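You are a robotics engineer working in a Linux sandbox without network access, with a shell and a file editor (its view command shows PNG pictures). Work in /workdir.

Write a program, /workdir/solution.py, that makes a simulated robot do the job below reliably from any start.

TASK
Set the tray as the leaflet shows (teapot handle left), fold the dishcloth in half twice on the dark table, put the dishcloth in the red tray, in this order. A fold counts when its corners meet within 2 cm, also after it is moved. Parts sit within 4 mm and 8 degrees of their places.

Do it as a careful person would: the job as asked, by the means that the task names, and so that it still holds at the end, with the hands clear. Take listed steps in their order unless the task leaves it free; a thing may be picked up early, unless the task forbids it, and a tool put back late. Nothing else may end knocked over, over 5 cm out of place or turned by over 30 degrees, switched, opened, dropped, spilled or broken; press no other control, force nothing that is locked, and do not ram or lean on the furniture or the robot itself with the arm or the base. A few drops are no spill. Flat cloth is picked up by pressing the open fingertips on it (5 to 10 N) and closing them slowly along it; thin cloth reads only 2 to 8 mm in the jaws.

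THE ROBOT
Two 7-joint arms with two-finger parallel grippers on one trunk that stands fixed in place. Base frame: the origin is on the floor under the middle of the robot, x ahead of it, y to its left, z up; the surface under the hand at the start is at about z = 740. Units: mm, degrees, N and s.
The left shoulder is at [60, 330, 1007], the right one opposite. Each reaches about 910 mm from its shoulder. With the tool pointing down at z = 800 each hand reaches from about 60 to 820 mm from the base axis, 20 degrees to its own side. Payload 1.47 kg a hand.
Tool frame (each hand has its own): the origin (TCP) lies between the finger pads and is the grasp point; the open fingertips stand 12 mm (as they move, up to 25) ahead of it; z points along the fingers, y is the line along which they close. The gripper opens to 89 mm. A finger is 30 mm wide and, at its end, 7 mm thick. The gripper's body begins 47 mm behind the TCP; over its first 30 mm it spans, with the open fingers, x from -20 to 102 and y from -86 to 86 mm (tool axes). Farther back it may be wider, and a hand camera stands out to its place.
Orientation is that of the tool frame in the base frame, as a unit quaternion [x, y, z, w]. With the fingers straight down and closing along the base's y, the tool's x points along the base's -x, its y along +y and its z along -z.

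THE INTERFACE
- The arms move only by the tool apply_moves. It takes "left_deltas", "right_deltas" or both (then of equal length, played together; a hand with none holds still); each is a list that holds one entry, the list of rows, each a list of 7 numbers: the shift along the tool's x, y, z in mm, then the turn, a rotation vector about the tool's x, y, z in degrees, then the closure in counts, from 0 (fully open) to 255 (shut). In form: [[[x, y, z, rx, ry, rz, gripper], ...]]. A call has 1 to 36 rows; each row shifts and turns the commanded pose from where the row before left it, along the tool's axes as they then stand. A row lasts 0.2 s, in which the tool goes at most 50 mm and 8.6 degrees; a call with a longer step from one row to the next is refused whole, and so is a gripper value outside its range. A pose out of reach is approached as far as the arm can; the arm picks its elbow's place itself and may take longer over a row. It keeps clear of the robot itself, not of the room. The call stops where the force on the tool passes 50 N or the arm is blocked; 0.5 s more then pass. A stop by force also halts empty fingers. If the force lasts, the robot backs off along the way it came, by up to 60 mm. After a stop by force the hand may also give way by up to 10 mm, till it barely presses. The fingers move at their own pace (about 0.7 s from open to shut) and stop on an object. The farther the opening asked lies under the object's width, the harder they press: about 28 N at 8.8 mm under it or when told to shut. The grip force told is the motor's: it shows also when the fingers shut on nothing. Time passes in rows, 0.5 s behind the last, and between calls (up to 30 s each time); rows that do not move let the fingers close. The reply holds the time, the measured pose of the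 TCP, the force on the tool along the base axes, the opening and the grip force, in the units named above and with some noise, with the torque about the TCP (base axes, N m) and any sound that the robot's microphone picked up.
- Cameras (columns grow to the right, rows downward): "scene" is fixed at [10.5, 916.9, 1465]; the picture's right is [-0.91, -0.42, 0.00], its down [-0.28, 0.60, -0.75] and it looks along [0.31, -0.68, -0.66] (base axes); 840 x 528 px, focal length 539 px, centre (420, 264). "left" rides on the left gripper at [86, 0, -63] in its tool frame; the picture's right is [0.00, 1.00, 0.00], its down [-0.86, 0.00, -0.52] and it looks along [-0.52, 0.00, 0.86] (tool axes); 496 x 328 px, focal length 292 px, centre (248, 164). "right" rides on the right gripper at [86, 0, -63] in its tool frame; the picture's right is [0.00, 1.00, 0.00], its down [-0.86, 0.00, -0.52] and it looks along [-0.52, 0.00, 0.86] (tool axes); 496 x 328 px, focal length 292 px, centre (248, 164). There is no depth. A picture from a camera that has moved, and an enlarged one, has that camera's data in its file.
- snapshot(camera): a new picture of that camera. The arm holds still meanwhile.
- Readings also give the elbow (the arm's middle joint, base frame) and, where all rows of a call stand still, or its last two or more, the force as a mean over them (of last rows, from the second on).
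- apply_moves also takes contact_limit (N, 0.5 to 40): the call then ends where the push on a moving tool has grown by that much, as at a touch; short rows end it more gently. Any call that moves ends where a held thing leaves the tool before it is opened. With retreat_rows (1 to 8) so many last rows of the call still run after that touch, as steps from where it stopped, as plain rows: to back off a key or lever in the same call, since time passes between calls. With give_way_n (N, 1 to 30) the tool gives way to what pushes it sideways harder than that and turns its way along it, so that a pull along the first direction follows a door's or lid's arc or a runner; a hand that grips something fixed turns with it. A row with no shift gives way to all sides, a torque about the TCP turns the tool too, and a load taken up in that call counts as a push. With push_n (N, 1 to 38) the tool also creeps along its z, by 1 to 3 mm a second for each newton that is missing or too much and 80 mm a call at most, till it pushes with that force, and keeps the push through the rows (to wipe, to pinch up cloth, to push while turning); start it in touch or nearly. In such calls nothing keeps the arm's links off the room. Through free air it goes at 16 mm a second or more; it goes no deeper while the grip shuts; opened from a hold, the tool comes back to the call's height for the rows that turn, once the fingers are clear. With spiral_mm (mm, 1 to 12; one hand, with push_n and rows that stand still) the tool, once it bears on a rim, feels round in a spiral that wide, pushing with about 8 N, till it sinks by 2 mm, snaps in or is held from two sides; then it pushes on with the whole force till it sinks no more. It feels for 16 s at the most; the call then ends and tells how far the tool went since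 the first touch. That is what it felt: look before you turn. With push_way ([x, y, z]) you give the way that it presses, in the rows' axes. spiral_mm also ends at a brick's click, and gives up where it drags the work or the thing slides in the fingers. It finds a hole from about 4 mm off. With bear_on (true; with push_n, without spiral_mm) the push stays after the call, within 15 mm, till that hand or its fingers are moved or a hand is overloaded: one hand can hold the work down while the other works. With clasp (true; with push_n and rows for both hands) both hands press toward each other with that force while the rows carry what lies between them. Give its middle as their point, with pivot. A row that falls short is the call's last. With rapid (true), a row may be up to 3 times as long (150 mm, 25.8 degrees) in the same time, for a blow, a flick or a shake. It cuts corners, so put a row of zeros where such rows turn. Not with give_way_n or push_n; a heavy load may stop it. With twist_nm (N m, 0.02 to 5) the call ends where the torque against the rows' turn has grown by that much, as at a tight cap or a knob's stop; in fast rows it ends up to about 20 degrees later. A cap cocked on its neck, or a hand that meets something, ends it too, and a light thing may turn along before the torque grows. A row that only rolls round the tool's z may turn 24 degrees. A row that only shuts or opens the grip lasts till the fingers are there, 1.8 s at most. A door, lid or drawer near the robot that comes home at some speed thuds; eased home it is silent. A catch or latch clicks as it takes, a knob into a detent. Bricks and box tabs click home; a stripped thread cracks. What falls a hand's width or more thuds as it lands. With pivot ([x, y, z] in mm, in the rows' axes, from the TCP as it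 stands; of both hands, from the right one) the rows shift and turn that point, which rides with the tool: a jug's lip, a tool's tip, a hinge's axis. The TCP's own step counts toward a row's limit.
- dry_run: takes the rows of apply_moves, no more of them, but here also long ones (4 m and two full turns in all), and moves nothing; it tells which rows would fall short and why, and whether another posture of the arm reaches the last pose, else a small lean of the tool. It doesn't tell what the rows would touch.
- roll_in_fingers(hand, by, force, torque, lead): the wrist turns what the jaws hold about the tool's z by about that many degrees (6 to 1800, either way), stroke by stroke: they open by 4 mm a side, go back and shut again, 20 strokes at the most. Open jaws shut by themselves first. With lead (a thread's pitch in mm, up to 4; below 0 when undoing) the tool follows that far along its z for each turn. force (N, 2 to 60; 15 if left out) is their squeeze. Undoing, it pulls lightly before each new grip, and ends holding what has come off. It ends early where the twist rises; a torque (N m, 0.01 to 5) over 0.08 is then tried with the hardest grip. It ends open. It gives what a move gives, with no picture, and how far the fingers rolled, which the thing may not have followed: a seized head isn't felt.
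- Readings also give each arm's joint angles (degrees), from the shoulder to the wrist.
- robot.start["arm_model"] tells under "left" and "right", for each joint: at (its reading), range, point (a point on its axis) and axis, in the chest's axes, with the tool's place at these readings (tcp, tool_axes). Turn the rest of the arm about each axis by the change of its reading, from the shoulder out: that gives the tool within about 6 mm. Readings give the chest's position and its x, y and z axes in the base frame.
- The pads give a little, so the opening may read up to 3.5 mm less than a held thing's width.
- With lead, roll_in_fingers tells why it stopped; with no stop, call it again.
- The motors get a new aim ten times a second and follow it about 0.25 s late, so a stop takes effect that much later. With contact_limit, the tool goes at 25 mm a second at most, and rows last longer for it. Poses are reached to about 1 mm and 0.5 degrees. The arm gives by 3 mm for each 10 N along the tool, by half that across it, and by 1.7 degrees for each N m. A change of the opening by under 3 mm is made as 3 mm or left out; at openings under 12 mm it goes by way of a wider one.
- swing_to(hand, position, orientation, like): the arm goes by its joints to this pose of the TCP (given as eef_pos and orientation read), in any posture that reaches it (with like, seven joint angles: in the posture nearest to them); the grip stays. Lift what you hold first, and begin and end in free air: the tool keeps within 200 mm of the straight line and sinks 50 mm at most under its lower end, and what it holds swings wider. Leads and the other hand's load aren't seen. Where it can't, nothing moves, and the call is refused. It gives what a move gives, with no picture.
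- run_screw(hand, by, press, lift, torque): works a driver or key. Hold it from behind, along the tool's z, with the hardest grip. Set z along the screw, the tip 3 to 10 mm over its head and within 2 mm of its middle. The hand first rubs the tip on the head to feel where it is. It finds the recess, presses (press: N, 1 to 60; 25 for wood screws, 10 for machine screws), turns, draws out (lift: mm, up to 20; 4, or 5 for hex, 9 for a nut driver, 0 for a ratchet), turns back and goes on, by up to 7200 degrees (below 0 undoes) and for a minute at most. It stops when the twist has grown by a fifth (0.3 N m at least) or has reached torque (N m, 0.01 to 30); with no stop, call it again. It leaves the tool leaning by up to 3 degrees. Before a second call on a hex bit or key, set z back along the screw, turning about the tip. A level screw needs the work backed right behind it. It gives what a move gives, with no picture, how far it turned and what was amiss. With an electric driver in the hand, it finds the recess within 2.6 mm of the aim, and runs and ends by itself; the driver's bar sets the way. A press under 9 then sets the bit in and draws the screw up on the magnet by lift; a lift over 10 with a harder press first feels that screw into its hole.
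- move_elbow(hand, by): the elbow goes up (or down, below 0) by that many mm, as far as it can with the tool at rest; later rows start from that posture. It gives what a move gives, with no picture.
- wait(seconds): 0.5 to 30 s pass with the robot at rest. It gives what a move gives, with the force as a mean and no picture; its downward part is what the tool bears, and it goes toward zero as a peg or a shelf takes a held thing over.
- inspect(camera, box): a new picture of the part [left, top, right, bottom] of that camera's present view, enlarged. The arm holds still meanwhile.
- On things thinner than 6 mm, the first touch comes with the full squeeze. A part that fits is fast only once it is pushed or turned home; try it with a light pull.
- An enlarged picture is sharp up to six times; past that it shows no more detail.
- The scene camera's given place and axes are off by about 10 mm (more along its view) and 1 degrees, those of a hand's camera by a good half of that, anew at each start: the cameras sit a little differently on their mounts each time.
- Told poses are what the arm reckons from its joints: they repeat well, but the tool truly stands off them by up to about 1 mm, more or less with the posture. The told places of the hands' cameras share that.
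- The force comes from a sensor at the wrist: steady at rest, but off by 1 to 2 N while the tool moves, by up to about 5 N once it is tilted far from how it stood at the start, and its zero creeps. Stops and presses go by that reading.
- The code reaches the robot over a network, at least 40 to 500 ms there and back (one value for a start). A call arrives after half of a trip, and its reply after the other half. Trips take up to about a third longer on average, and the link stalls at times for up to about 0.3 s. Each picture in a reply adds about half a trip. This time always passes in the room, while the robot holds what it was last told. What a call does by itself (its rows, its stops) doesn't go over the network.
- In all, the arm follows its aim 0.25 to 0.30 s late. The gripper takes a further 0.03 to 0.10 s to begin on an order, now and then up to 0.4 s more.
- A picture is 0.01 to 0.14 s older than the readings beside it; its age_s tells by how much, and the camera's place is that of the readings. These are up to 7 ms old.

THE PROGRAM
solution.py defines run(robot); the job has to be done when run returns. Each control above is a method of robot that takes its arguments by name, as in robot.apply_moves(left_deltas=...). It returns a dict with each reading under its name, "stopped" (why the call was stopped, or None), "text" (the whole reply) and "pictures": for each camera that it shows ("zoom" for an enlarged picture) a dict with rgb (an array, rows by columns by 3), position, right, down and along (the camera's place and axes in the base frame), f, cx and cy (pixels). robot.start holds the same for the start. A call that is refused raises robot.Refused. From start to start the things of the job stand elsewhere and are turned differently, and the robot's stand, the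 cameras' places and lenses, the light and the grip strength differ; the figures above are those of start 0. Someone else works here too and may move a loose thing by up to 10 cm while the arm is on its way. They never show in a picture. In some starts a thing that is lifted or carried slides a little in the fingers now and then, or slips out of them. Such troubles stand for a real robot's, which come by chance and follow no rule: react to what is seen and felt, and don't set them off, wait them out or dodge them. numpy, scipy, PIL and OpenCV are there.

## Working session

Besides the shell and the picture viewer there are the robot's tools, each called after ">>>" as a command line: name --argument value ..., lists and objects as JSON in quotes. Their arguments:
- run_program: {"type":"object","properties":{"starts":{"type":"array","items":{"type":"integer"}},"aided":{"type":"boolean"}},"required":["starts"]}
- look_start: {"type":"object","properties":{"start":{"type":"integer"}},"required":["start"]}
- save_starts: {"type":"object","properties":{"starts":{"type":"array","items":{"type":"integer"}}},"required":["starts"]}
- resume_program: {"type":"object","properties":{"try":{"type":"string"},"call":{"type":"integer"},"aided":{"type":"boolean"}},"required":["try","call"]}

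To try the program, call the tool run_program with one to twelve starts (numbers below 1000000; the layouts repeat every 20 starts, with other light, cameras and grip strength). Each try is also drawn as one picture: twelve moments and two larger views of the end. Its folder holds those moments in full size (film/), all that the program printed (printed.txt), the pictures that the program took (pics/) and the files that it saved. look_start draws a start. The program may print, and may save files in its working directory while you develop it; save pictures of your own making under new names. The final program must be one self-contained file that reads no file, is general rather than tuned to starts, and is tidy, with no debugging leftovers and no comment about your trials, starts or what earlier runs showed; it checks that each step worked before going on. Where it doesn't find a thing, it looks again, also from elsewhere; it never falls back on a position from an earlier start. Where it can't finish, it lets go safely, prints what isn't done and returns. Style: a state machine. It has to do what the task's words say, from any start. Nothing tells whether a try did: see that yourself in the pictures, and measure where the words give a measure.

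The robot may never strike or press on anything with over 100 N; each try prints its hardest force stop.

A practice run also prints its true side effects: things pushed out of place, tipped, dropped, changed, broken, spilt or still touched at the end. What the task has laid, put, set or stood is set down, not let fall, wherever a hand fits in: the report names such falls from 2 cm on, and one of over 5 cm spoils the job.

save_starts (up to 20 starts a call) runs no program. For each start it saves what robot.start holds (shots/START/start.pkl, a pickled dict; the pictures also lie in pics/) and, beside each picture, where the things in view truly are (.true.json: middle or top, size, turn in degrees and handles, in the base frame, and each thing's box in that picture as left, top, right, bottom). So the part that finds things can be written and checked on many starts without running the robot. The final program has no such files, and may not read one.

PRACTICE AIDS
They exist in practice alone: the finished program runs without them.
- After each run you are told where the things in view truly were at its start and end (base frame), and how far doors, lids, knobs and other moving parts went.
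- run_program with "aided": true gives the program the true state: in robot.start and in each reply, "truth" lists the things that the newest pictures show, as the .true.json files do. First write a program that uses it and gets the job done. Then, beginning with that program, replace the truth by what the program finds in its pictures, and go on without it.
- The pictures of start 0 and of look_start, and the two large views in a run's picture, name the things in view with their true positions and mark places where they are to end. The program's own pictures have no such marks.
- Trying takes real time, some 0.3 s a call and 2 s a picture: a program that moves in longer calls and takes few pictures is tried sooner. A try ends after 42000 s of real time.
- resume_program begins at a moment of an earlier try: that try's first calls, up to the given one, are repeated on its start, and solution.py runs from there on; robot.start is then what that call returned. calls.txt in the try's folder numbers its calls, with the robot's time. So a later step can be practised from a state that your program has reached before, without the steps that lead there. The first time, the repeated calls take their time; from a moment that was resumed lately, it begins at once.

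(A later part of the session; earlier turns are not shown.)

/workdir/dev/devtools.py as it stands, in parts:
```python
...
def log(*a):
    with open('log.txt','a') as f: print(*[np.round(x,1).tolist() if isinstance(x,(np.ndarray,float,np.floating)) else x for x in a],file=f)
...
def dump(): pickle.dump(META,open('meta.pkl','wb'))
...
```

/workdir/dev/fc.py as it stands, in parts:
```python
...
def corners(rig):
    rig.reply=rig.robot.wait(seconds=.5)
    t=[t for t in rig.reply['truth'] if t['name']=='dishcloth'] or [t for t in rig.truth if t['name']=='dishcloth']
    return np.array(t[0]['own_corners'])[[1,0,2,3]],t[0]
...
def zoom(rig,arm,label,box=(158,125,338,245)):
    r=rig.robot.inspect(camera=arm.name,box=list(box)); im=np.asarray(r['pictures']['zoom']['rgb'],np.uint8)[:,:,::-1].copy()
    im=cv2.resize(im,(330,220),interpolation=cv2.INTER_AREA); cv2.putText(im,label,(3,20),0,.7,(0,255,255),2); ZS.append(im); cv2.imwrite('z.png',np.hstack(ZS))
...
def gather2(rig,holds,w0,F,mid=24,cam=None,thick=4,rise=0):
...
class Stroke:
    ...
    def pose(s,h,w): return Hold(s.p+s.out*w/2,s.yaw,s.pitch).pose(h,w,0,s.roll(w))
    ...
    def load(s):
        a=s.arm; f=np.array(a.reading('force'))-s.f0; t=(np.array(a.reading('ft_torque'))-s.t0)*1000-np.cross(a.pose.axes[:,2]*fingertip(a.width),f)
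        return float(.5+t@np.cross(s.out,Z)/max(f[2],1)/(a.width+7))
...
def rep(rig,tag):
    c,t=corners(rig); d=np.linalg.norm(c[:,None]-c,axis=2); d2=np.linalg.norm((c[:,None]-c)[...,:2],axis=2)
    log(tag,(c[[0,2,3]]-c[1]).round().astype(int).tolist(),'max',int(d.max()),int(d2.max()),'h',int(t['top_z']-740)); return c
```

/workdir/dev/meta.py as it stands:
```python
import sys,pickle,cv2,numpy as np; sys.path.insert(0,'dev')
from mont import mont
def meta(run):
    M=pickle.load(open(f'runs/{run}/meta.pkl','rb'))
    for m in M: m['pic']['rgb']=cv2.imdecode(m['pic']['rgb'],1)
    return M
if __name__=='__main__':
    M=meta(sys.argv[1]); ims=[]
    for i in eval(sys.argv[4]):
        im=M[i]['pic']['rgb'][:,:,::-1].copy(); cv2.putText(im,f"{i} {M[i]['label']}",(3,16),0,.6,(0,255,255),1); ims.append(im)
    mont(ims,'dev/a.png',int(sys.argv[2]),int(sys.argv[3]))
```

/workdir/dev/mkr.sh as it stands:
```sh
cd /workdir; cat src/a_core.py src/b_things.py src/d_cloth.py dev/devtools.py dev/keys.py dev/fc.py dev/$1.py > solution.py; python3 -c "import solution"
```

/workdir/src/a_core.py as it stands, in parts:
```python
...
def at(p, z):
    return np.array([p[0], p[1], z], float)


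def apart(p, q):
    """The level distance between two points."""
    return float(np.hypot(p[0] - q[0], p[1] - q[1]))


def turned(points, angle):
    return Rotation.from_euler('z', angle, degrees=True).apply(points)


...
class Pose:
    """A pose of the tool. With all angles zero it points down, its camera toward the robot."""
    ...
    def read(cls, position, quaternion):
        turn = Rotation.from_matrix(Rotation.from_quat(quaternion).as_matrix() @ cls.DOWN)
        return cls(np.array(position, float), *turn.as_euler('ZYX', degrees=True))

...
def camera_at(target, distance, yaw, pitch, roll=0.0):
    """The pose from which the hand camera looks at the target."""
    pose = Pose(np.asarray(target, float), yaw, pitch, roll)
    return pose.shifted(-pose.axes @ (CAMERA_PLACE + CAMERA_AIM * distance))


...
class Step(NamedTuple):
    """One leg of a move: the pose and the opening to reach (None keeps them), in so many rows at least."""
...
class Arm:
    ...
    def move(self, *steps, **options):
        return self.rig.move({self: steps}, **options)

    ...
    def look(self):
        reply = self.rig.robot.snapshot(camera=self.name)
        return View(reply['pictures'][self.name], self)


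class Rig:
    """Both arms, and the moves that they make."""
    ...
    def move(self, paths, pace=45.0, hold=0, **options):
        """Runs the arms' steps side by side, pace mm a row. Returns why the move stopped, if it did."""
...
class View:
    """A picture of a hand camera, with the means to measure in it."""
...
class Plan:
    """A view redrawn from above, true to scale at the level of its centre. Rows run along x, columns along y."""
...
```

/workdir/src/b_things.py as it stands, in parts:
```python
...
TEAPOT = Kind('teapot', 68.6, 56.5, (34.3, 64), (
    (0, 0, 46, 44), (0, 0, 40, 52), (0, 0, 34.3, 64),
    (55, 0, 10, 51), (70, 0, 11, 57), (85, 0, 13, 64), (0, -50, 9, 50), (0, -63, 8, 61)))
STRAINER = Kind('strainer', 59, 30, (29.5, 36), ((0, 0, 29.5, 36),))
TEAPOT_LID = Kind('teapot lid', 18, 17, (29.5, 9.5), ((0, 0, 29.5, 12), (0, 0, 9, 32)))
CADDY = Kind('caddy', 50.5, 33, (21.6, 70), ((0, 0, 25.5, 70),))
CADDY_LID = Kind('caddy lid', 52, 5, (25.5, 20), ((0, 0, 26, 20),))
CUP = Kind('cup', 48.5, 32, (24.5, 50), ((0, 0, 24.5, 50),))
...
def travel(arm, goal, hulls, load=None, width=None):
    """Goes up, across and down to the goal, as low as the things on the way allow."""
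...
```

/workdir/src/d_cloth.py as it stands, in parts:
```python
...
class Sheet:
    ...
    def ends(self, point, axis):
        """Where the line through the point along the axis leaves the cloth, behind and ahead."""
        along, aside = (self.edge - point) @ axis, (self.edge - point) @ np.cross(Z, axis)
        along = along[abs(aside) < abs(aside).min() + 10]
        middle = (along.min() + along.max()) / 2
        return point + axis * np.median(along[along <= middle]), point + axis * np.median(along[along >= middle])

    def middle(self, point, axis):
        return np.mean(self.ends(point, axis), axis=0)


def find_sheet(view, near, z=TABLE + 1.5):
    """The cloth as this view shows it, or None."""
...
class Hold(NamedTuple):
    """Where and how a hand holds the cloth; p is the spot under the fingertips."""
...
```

View /workdir/dev/a.png

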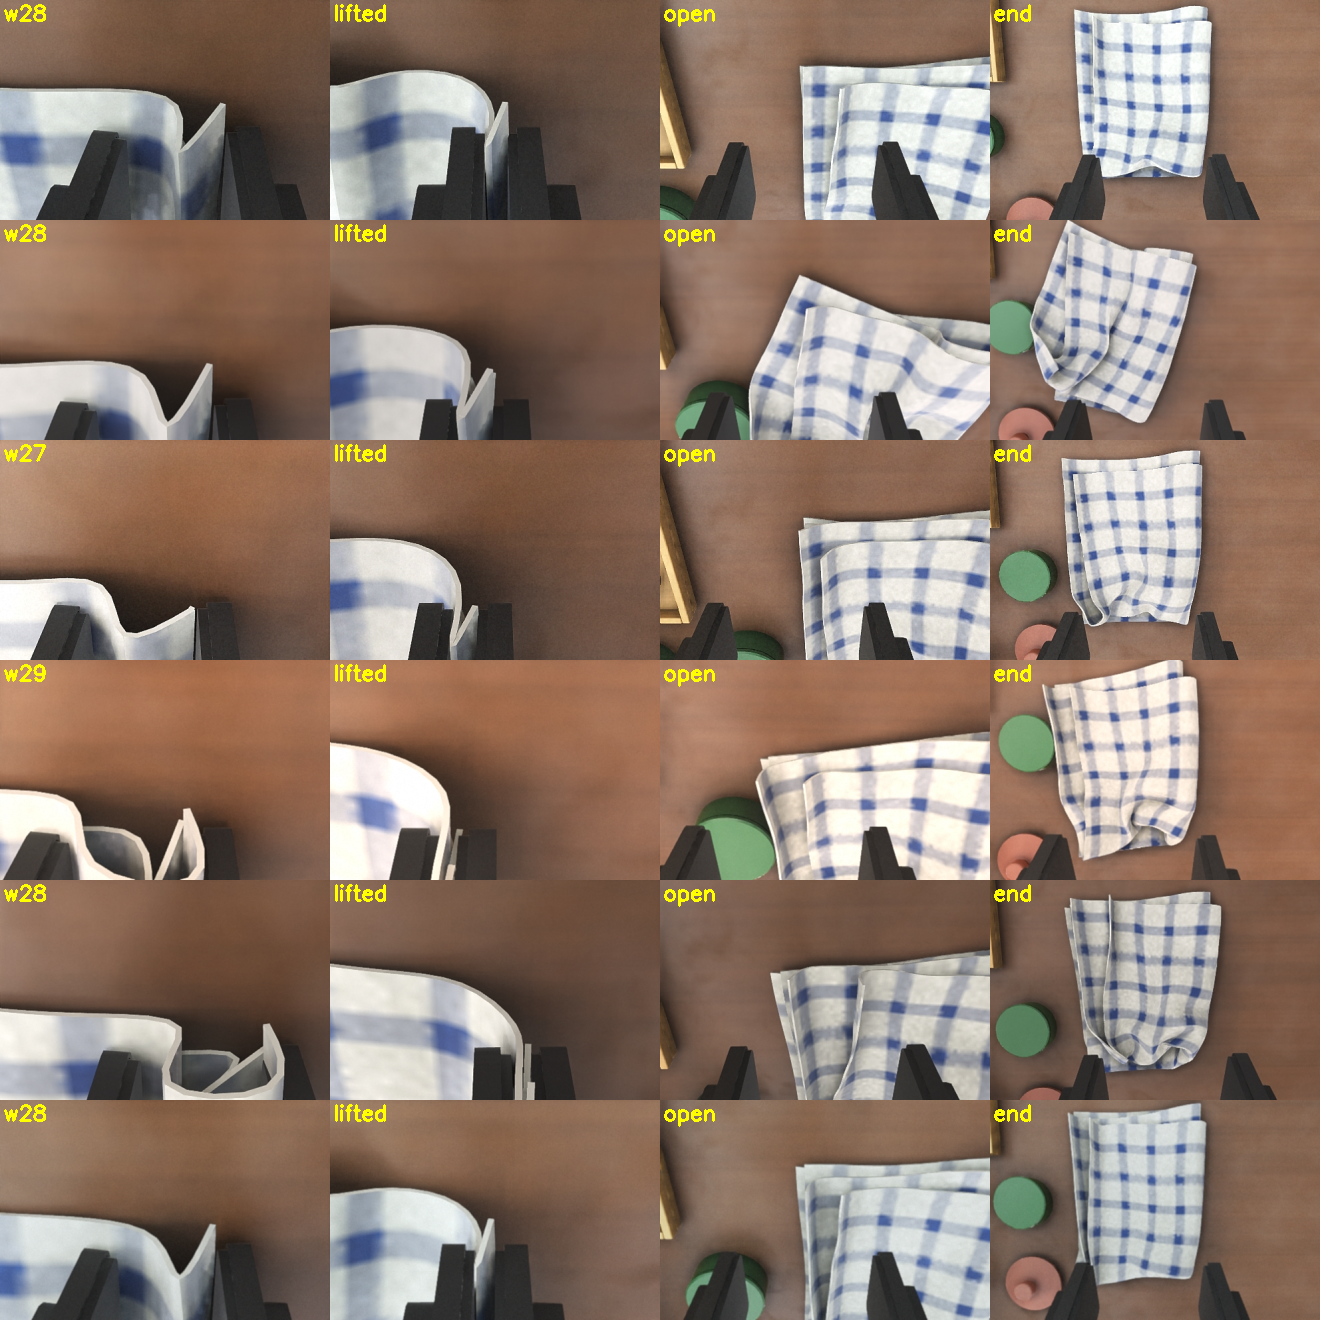

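```bash
cd /workdir; cat dev/f12.py; for r in 029 030 031 032 033 034 035 037 038; do for f in runs/${r}_start*/log.txt; do [ -f $f ] || continue; echo -n "$f: " | cut -c6-18 | tr '\n' ' '; grep -E "^PAR|^fold2|^laid|^lifted|^ w " $f | sed 's/\[\[/[/g; s/\]\]/]/g; s/, /,/g; s/\],\[/|/g' | tr '\n' ';'; echo; done; done | cut -c1-210 | grep fold2
```

```text
def cloth_job(rig,tray,hulls,par,yoff=0):
    L,R=rig.left,rig.right
    W2,pitch,inset,F,oL,oR,rise=par; log('PAR',par)
    s,xf,yc,red=fold1(rig,tray,hulls); u=s.y
    a,b=s.ends(s.centre,s.x); P={L:s.middle(a+s.x*25,u)+u*oL,R:s.middle(b-s.x*27,u)+u*oR}
    x=np.mean([s.ends(P[L]+u*d,s.x)[0]@s.x for d in (-W2/2,W2/2)])+15+inset; P[L]=P[L]+s.x*(x-P[L]@s.x)
    yaw=heading(P[R]-P[L]); gap=apart(P[L],P[R]); H={L:Hold(P[L],yaw,pitch),R:Hold(P[R],yaw+180)}
    travel(R,H[R].pose(110,W2),hulls,width=W2); travel(L,H[L].pose(110,W2,Y*150),hulls,width=W2)
    rig.move({h:[H[h].pose(85,W2)] for h in H}); L.move(H[L].pose(12,W2),pace=20,hold=2); zoom(rig,L,'over'); L.move(H[L].pose(60,W2))
    gather2(rig,H,W2,F,cam=L,rise=rise)
    rig.move({h:[H[h].pose(30)] for h in H},pace=12,hold=1); zoom(rig,L,'lifted'); log(' w',L.width,R.width)
    lay(rig,{R:Hold(np.array([xf+20+gap,yc-30,0]),180),L:Hold(np.array([xf+20,yc-30,0]),0,pitch)},-Y,s.size[1]/2-W2/2+2,12); state(rig,'laid')
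    let_go(rig,[R,L],-Y); state(rig,'fold2')
    travel(L,Pose(np.array([xf+30,yc+300,960]),30),hulls)
    look_at(R,at([xf+80,yc+30],745),260,180,hulls); zoom(rig,R,'end',(60,20,440,273))
032_start0/lo PAR (68,-15,8,8,0,0,4); w 4.6 3.4;laid e1 [-29,-46|-15,0] e2 [21,-24|35,22] max 54 h 42;fold2 e1 [-30,-45|-13,2] e2 [16,-25|33,22] max 54 h 38;
032_start10/l PAR (56,-12,8,7,0,0,0); w 3.0 4.4;laid e1 [-15,-21|-12,3] e2 [11,-21|14,3] max 26 h 33;fold2 e1 [-15,-20|-12,2] e2 [11,-21|14,1] max 26 h 24;
032_start12/l PAR (62,-12,5,7,0,0,0); w 12.1 3.6;laid e1 [-45,13|-72,10] e2 [30,-20|3,-23] max 81 h 31;fold2 e1 [-46,9|-67,4] e2 [21,-21|0,-26] max 73 h 38;
032_start15/l PAR (56,-12,8,7,3,3,0); w 2.5 2.1;laid e1 [-122,65|-131,-62] e2 [31,-17|22,-144] max 173 h 51;fold2 e1 [-122,64|-129,-60] e2 [31,-18|24,-142] max 173 h 43;
032_start8/lo PAR (62,-12,11,7,3,3,0); w 6.5 5.7;laid e1 [-9,-15|-16,0] e2 [25,14|18,29] max 44 h 30;fold2 e1 [-9,-15|-17,-1] e2 [26,15|18,29] max 46 h 29;
032_start9/lo PAR (50,-12,8,9,2,2,0); w 5.3 2.5;laid e1 [-16,-28|-7,11] e2 [3,-62|12,-23] max 62 h 38;fold2 e1 [-16,-29|-12,3] e2 [7,-59|11,-27] max 59 h 30;
```

```bash
cd /workdir; cut -c1-90 runs/041_start10/calls.txt | sed -n 14,32p; cat runs/041_start10/log.txt | head -5
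```

```text
14 38.7 s apply_moves
15 40.6 s apply_moves
16 42.0 s apply_moves
17 55.4 s apply_moves
18 57.1 s apply_moves
19 60.7 s apply_moves
20 64.8 s apply_moves
21 67.8 s apply_moves
22 69.0 s wait
23 72.8 s apply_moves
24 76.6 s apply_moves
25 76.8 s snapshot
26 79.7 s apply_moves
27 83.5 s apply_moves
28 85.9 s apply_moves
29 87.9 s apply_moves
30 90.1 s apply_moves
31 92.1 s apply_moves
32 94.7 s apply_moves
PAR (22, 36, 9, 0)
cal [(99, True, [351.0, 279.0]), (99, True, [351.0, 279.0]), (99, True, [350.0, 278.0])] 0.6 [0.7, 3.3, -1.8, -0.2, -0.5, 1.6]
fold1 e1 [[-7, 0], [3, 0]] e2 [[-4, -273], [6, -273]] max 273 h 18
 z [1.0, 3.0]
 sheet [178.6, 282.8] -1.7 False
```

```bash
cd /workdir; cat > dev/r3.py <<'E'
def run(robot):
  try:
    rig=Rig(robot); rig.truth=[]; L,R=rig.left,rig.right; R.mount=np.array([0.7,3.3,-1.8,-.2,-.5,1.6]); hulls=np.array([[480,320,150,810.]])
    L.asked=R.asked=25
    s=find_sheet(R.look(),at([385,-25],740),743); u=s.y; c=rep(rig,'start')
    a,b=s.ends(s.centre,s.x); P=s.middle(a+s.x*20,u); Q=s.middle(b-s.x*20,u); P=s.ends(P,s.x)[0]; log(P,Q,(c[0]+c[1])/2)
    mode,W,inset=PAR
    H=Hold(P+s.x*inset,s.turn+(0 if mode=='y' else 90),-15 if mode=='y' else 0)
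    R.move(Step(camera_at(at(Q-X*60,750),230,180,-15),80),hold=1)
    travel(L,H.pose(110,W,Y*150),hulls,width=W)
    gather2(rig,{L:H},W,8)
    for h in (25,50,80,110):
        L.move(H.pose(h),pace=12,hold=2); zoom(rig,R,f'h{h}',(70,40,430,280)); c=corners(rig)[0]; log(h,L.width,(c-at(Q,740)).round().astype(int))
  finally: dump()
PAR=('y',50,20)
E
sh dev/mkr.sh r3
```

```text
(no output)
```

>>> resume_program --try "runs/041_start10" --call 24 --aided true

```text
start 10: the program ran to its end; ended at 111 s after 21 calls; force stops 0; side effects: tasting towel is still touched; picture: runs/042_start10/film.png
truly, at the start (base frame, mm): clay teapot middle [274.0, 381.0, 772.0], turned -10.0 degrees; tea strainer middle [231.0, 251.0, 758.0], turned 99.0 degrees; teapot lid middle [244.0, 170.0, 756.0], turned 87.0 degrees; green tea caddy middle [549.0, 506.0, 775.0], turned -78.0 degrees; caddy lid middle [341.0, 224.0, 750.0], turned 95.0 degrees; tasting cup middle [314.0, 514.0, 765.0], turned -79.0 degrees; tasting cup middle [650.0, 605.0, 765.0], turned -61.0 degrees; tasting cup middle [459.0, 543.0, 765.0], turned 46.0 degrees; tasting cup middle [344.0, 623.0, 765.0], turned 60.0 degrees; dishcloth middle [428.0, -33.0, 741.0], its own corners [[243.0, 98.0, 741.0], [261.0, -175.0, 741.0], [604.0, -158.0, 741.0], [586.0, 115.0, 742.0]], 100% lying open; dark table top [530.0, 100.0, 740.0], turned -90.0 degrees; towel basket top [400.0, -300.0, 745.0], turned -90.0 degrees; bamboo tea tray middle [485.0, 325.0, 748.0], turned -90.0 degrees; tea tray leaflet middle [721.0, 326.0, 873.0], turned -96.0 degrees; red tray middle [400.0, -300.0, 755.0], turned -90.0 degrees
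truly, at the end (base frame, mm): clay teapot middle [274.0, 381.0, 772.0], turned -10.0 degrees; tea strainer middle [231.0, 251.0, 758.0], turned 99.0 degrees; teapot lid middle [244.0, 170.0, 756.0], turned 87.0 degrees; green tea caddy middle [549.0, 506.0, 775.0], turned -78.0 degrees; caddy lid middle [341.0, 224.0, 750.0], turned 95.0 degrees; tasting cup middle [314.0, 514.0, 765.0], turned -79.0 degrees; tasting cup middle [650.0, 605.0, 765.0], turned -61.0 degrees; tasting cup middle [459.0, 543.0, 765.0], turned 46.0 degrees; tasting cup middle [344.0, 623.0, 765.0], turned 60.0 degrees; dishcloth middle [355.0, -23.0, 777.0], its own corners [[400.0, 100.0, 741.0], [387.0, -135.0, 741.0], [385.0, -116.0, 743.0], [407.0, 76.0, 743.0]], 31% lying open; dark table top [530.0, 100.0, 740.0], turned -90.0 degrees; red tray middle [400.0, -300.0, 755.0], turned -90.0 degrees; bamboo tea tray middle [485.0, 325.0, 748.0], turned -90.0 degrees
```

```bash
cd /workdir; sed -i "s/^PAR=.*/PAR=('x',44,8)/" dev/r3.py; sh dev/mkr.sh r3
```

```text
(no output)
```

>>> resume_program --try "runs/041_start10" --call 24 --aided true

```text
start 10: the program ran to its end; ended at 108 s after 21 calls; force stops 0; side effects: tasting towel is still touched; picture: runs/043_start10/film.png
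truly, at the start (base frame, mm): clay teapot middle [274.0, 381.0, 772.0], turned -10.0 degrees; tea strainer middle [231.0, 251.0, 758.0], turned 99.0 degrees; teapot lid middle [244.0, 170.0, 756.0], turned 87.0 degrees; green tea caddy middle [549.0, 506.0, 775.0], turned -78.0 degrees; caddy lid middle [341.0, 224.0, 750.0], turned 95.0 degrees; tasting cup middle [314.0, 514.0, 765.0], turned -79.0 degrees; tasting cup middle [650.0, 605.0, 765.0], turned -61.0 degrees; tasting cup middle [459.0, 543.0, 765.0], turned 46.0 degrees; tasting cup middle [344.0, 623.0, 765.0], turned 60.0 degrees; dishcloth middle [428.0, -33.0, 741.0], its own corners [[243.0, 98.0, 741.0], [261.0, -175.0, 741.0], [604.0, -158.0, 741.0], [586.0, 115.0, 742.0]], 100% lying open; dark table top [530.0, 100.0, 740.0], turned -90.0 degrees; towel basket top [400.0, -300.0, 745.0], turned -90.0 degrees; bamboo tea tray middle [485.0, 325.0, 748.0], turned -90.0 degrees; tea tray leaflet middle [721.0, 326.0, 873.0], turned -96.0 degrees; red tray middle [400.0, -300.0, 755.0], turned -90.0 degrees
truly, at the end (base frame, mm): clay teapot middle [274.0, 381.0, 772.0], turned -10.0 degrees; tea strainer middle [231.0, 251.0, 758.0], turned 99.0 degrees; teapot lid middle [244.0, 170.0, 756.0], turned 87.0 degrees; green tea caddy middle [549.0, 506.0, 775.0], turned -78.0 degrees; caddy lid middle [341.0, 224.0, 750.0], turned 95.0 degrees; tasting cup middle [314.0, 514.0, 765.0], turned -79.0 degrees; tasting cup middle [650.0, 605.0, 765.0], turned -61.0 degrees; tasting cup middle [459.0, 543.0, 765.0], turned 46.0 degrees; tasting cup middle [344.0, 623.0, 765.0], turned 60.0 degrees; dishcloth middle [333.0, -19.0, 779.0], its own corners [[378.0, 116.0, 741.0], [371.0, -148.0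, 741.0], [373.0, -147.0, 742.0], [375.0, 110.0, 744.0]], 33% lying open; dark table top [530.0, 100.0, 740.0], turned -90.0 degrees; red tray middle [400.0, -300.0, 755.0], turned -90.0 degrees; bamboo tea tray middle [485.0, 325.0, 748.0], turned -90.0 degrees
```

```bash
cd /workdir; cat > dev/zr.py <<'E'
import sys,cv2,glob,numpy as np
ds=[d for r in sys.argv[1].split(',') for d in sorted(glob.glob(f'runs/{r}*'))]
ims=[cv2.imread(d+'/z.png') for d in ds]; ims=[i for i in ims if i is not None]; w=max(i.shape[1] for i in ims)
im=np.vstack([np.pad(i,((0,0),(0,w-i.shape[1]),(0,0))) for i in ims]); sc=float(sys.argv[2]) if len(sys.argv)>2 else 1
cv2.imwrite('dev/a.png',cv2.resize(im,None,fx=sc,fy=sc,interpolation=cv2.INTER_AREA))
E
cat runs/042*/log.txt runs/043*/log.txt; python3 dev/zr.py 042,043
```

```text
start [[-4, -273, 0], [3, -273, 2], [-3, 0, 3]] max 273 273 h 18
[302.4, -24.8, 743.0] [454.0, -22.6, 743.0] [464.0, -20.5, 741.0]
 z [1.2] [1.6] w [5.9]
25 1.9 [[-3, -131, 1], [-6, 144, 1], [0, -127, 2], [-14, 140, 4]]
50 1.9 [[-7, -130, 1], [-13, 144, 1], [-7, -122, 3], [-20, 140, 4]]
80 1.9 [[-25, -123, 1], [-32, 139, 1], [-28, -112, 3], [-38, 132, 4]]
110 1.9 [[-67, -112, 1], [-54, 123, 1], [-69, -93, 3], [-47, 99, 3]]
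start [[-4, -273, 0], [3, -273, 2], [-3, 0, 3]] max 273 273 h 18
[302.1, -24.7, 743.0] [454.0, -22.8, 743.0] [464.0, -20.5, 741.0]
 z [0.6] [1.4] w [1.9]
25 1.9 [[-3, -134, 1], [-1, 140, 1], [-1, -132, 2], [-4, 137, 4]]
50 1.9 [[-14, -134, 1], [-11, 140, 1], [-13, -132, 2], [-16, 136, 4]]
80 1.9 [[-38, -133, 1], [-36, 140, 1], [-36, -132, 2], [-41, 135, 4]]
110 1.9 [[-83, -125, 1], [-76, 139, 1], [-81, -124, 2], [-79, 133, 4]]
```

View /workdir/dev/a.png

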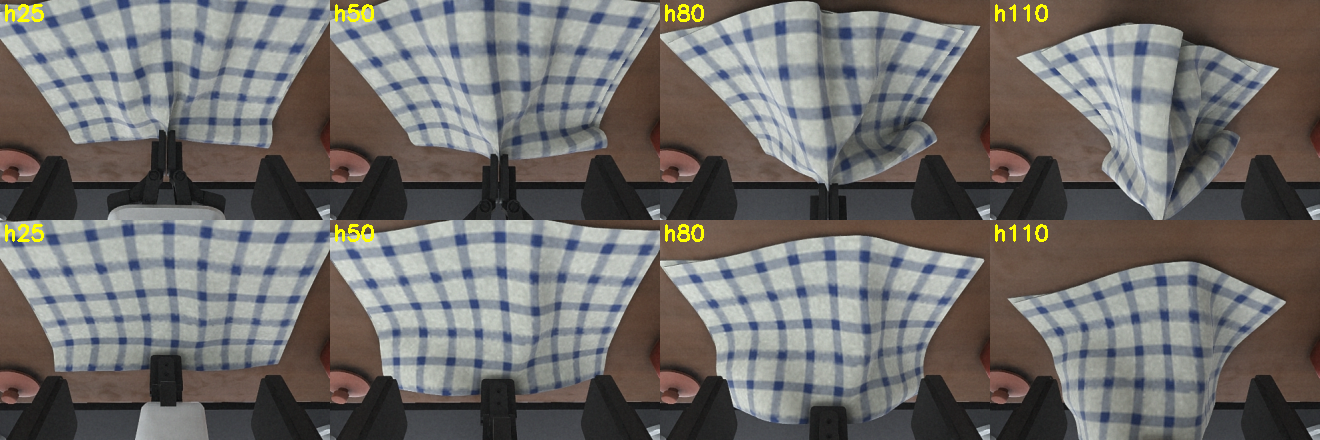

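```bash
cd /workdir; python3 - <<'E'
import json,glob
for f in sorted(glob.glob('shots/10/pics/*true.json'))[:3]:
    d=json.load(open(f)); d=d if isinstance(d,list) else d.get('things',d)
    for t in d:
        if t['name'] in('red tray','towel basket','dishcloth'): print(f[-20:],t)
E
```

```text
s/000_left.true.json {'name': 'dishcloth', 'centre': [428.0, -33.0, 741.0], 'corners': [[243.0, 98.0, 741.0], [261.0, -175.0, 741.0], [604.0, -158.0, 741.0], [586.0, 115.0, 742.0]], 'top_z': 742.0, 'own_corners': [[243.0, 98.0, 741.0], [261.0, -175.0, 741.0], [604.0, -158.0, 741.0], [586.0, 115.0, 742.0]], 'lies_open': 1.0, 'box': [0, 105, 37, 170]}
s/000_left.true.json {'name': 'towel basket', 'top': [400.0, -300.0, 745.0], 'size': [190.0, 230.0], 'yaw': -90.0}
s/000_left.true.json {'name': 'red tray', 'centre': [400.0, -300.0, 755.0], 'size': [200.0, 240.0, 30.0], 'yaw': -90.0, 'tilt': 0, 'foot_top_z': [740.0, 770.0]}
/000_right.true.json {'name': 'dishcloth', 'centre': [428.0, -33.0, 741.0], 'corners': [[243.0, 98.0, 741.0], [261.0, -175.0, 741.0], [604.0, -158.0, 741.0], [586.0, 115.0, 742.0]], 'top_z': 742.0, 'own_corners': [[243.0, 98.0, 741.0], [261.0, -175.0, 741.0], [604.0, -158.0, 741.0], [586.0, 115.0, 742.0]], 'lies_open': 1.0, 'box': [94, 0, 365, 159]}
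/000_right.true.json {'name': 'towel basket', 'top': [400.0, -300.0, 745.0], 'size': [190.0, 230.0], 'yaw': -90.0}
/000_right.true.json {'name': 'red tray', 'centre': [400.0, -300.0, 755.0], 'size': [200.0, 240.0, 30.0], 'yaw': -90.0, 'tilt': 0, 'foot_top_z': [740.0, 770.0], 'box': [0, 0, 89, 106]}
/000_scene.true.json {'name': 'dishcloth', 'centre': [428.0, -33.0, 741.0], 'corners': [[243.0, 98.0, 741.0], [261.0, -175.0, 741.0], [604.0, -158.0, 741.0], [586.0, 115.0, 742.0]], 'top_z': 742.0, 'own_corners': [[243.0, 98.0, 741.0], [261.0, -175.0, 741.0], [604.0, -158.0, 741.0], [586.0, 115.0, 742.0]], 'lies_open': 1.0, 'box': [269, 246, 470, 416]}
/000_scene.true.json {'name': 'towel basket', 'top': [400.0, -300.0, 745.0], 'size': [190.0, 230.0], 'yaw': -90.0}
/000_scene.true.json {'name': 'red tray', 'centre': [400.0, -300.0, 755.0], 'size': [200.0, 240.0, 30.0], 'yaw': -90.0, 'tilt': 0, 'foot_top_z': [740.0, 770.0], 'box': [417, 340, 599, 518]}
```

View /workdir/start0/pics/000_scene.png

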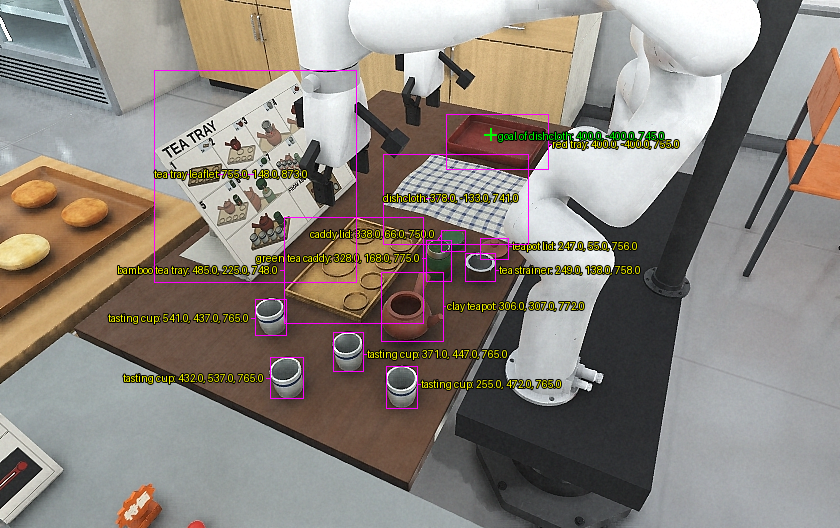

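```bash
cd /workdir; cat dev/vis0.py dev/mont.py; python3 - <<'E'
import sys; sys.path.insert(0,'dev')
from meta import meta
M=meta('020_start10'); print([(i,m['label']) for i,m in enumerate(M)][:26])
E
python3 dev/meta.py 020_start10 4 400 "list(range(0,20))"
```

```text
import numpy as np,cv2,json,glob
from scipy.spatial.transform import Rotation as Rot
from scipy.optimize import least_squares
from scipy.ndimage import map_coordinates,gaussian_filter
def load(f):
    d=json.load(open(f[:-4]+'.json')); d={k:np.array(v) if isinstance(v,list) else v for k,v in d.items()}
    d['rgb']=cv2.imread(f)[:,:,::-1].copy(); d['name']=f; return d
def proj(pic,P,cal=np.zeros(8)):
    A=np.array([pic['right'],pic['down'],pic['along']])
    q=((np.asarray(P,float)-pic['position'])@A.T-cal[:3])@Rot.from_rotvec(cal[3:6],degrees=True).as_matrix()
    n=q[...,:2]/q[...,2:]
    n=n*(1+cal[6]/100+cal[7]/100*(n**2).sum(-1,keepdims=True))
    return n*pic['f']+[pic['cx']-.5,pic['cy']-.5]
def ortho(pic,z,x0,x1,y0,y1,s,cal=np.zeros(8)):
    X,Y=np.meshgrid(np.arange(x1,x0,-s),np.arange(y1,y0,-s),indexing='ij')
    uv=proj(pic,np.stack([X,Y,np.full_like(X,z)],-1),cal).astype(np.float32)
    return cv2.remap(pic['rgb'],uv[...,0],uv[...,1],cv2.INTER_CUBIC)
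import cv2,numpy as np,glob,sys,os
def mont(files,out,cols=3,w=560):
    ims=[]
    for f in files:
        i=cv2.imread(f) if isinstance(f,str) else f
        i=cv2.resize(i,(w,int(w*328/496)),interpolation=cv2.INTER_AREA if i.shape[1]>w else cv2.INTER_CUBIC)
        if isinstance(f,str): cv2.putText(i,os.path.basename(f)[:-4],(3,14),0,.5,(0,255,255),1)
        ims.append(i)
    while len(ims)%cols: ims.append(np.zeros_like(ims[0]))
    cv2.imwrite(out,np.vstack([np.hstack(ims[i:i+cols]) for i in range(0,len(ims),cols)]))
if __name__=='__main__':
    mont(sys.argv[3:],'dev/a.png',int(sys.argv[1]),int(sys.argv[2]))
[(0, 'over'), (1, 'far'), (2, 'left'), (3, 'near'), (4, 'tray'), (5, 'tray'), (6, 'tray'), (7, 'hover teapot'), (8, 'pre teapot'), (9, 'lifted teapot'), (10, 'carry teapot'), (11, 'low teapot'), (12, 'after teapot'), (13, 'hover strainer'), (14, 'pre strainer'), (15, 'lifted strainer'), (16, 'carry strainer'), (17, 'low strainer'), (18, 'after strainer'), (19, 'hover teapot lid'), (20, 'pre teapot lid'), (21, 'lifted teapot lid'), (22, 'carry teapot lid'), (23, 'low teapot lid'), (24, 'after teapot lid'), (25, 'hover caddy')]
```

View /workdir/dev/a.png

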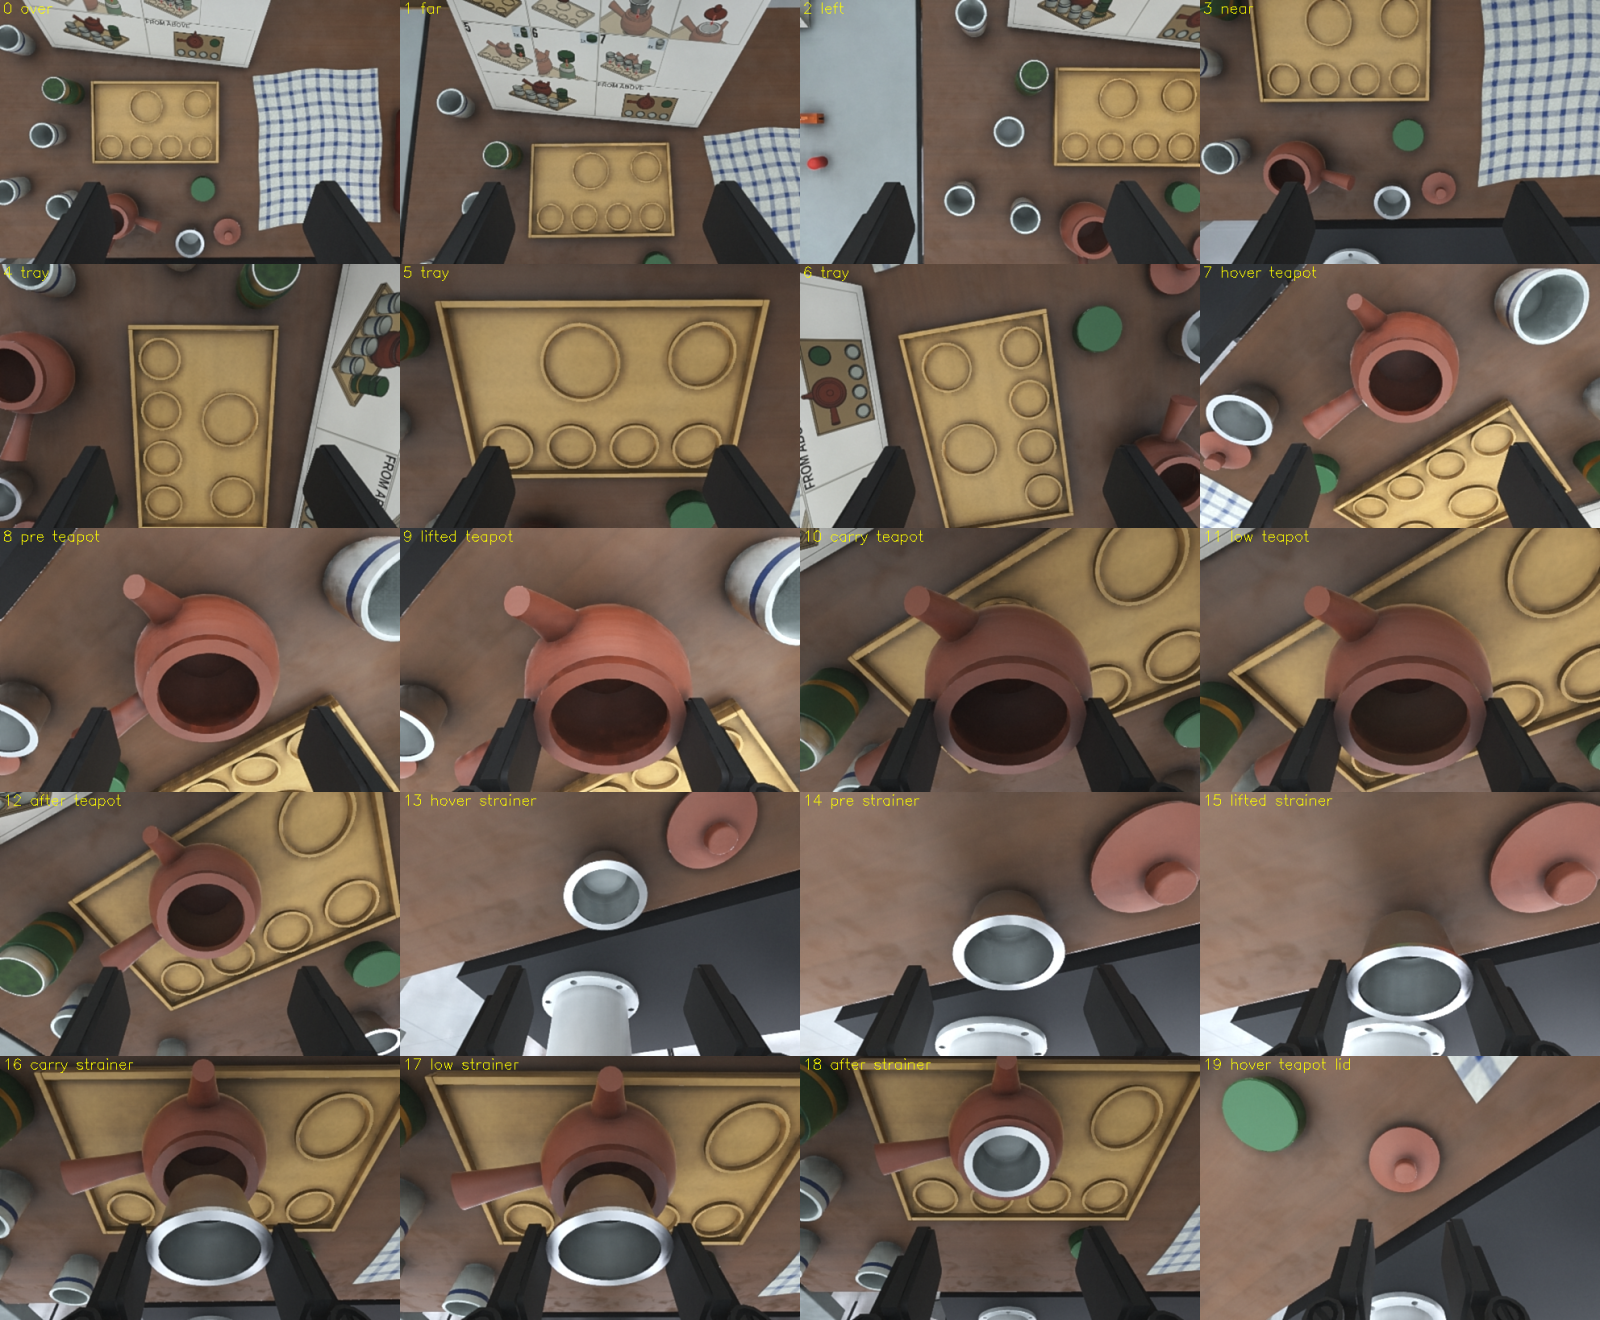

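```bash
cd /workdir; cat > dev/prof.py <<'E'
import sys; sys.path.insert(0,'dev')
exec(open('src/a_core.py').read()); exec(open('src/b_things.py').read())
from meta import meta
KINDS={'clay teapot':TEAPOT,'tea strainer':STRAINER,'teapot lid':TEAPOT_LID,'green tea caddy':CADDY,'caddy lid':CADDY_LID,'tasting cup':CUP}
class A: pass
def mkview(m,mount=None):
    a=A(); a.pose=Pose.read(*m['pose']); a.width=m['width']; a.mount=m['mount'] if mount is None else mount; return View(m['pic'],a)
def tfoot(t):
    f=at(t['centre'],t['foot_top_z'][0]); return f+turned([12.8,26.7,0],t['yaw']) if t['name']=='clay teapot' else f
M=meta('020_start10'); ims=[]
for lab,nm,z in (('pre teapot','clay teapot',64),('pre strainer','tea strainer',36),('pre teapot lid','teapot lid',9.5),('pre caddy','green tea caddy',70),('pre caddy lid','caddy lid',20),('pre cup','tasting cup',50)):
    row=[]
    for l in (lab.replace('pre','hover'),lab,lab.replace('pre','low'),lab.replace('pre','after')):
        m=[m for m in M if m['label']==l][0]; v=mkview(m)
        t=min([t for t in m['truth'] if t['name']==nm],key=lambda t:apart(tfoot(t),v.pose.p))
        p=Plan(v,tfoot(t)+Z*z,45,.36); row.append(p.rgb[::-1,::-1,::-1].astype(np.uint8))
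    ims.append(np.vstack(row))
cv2.imwrite('dev/a.png',np.hstack(ims))
E
python3 dev/prof.py
```

```text
(no output)
```

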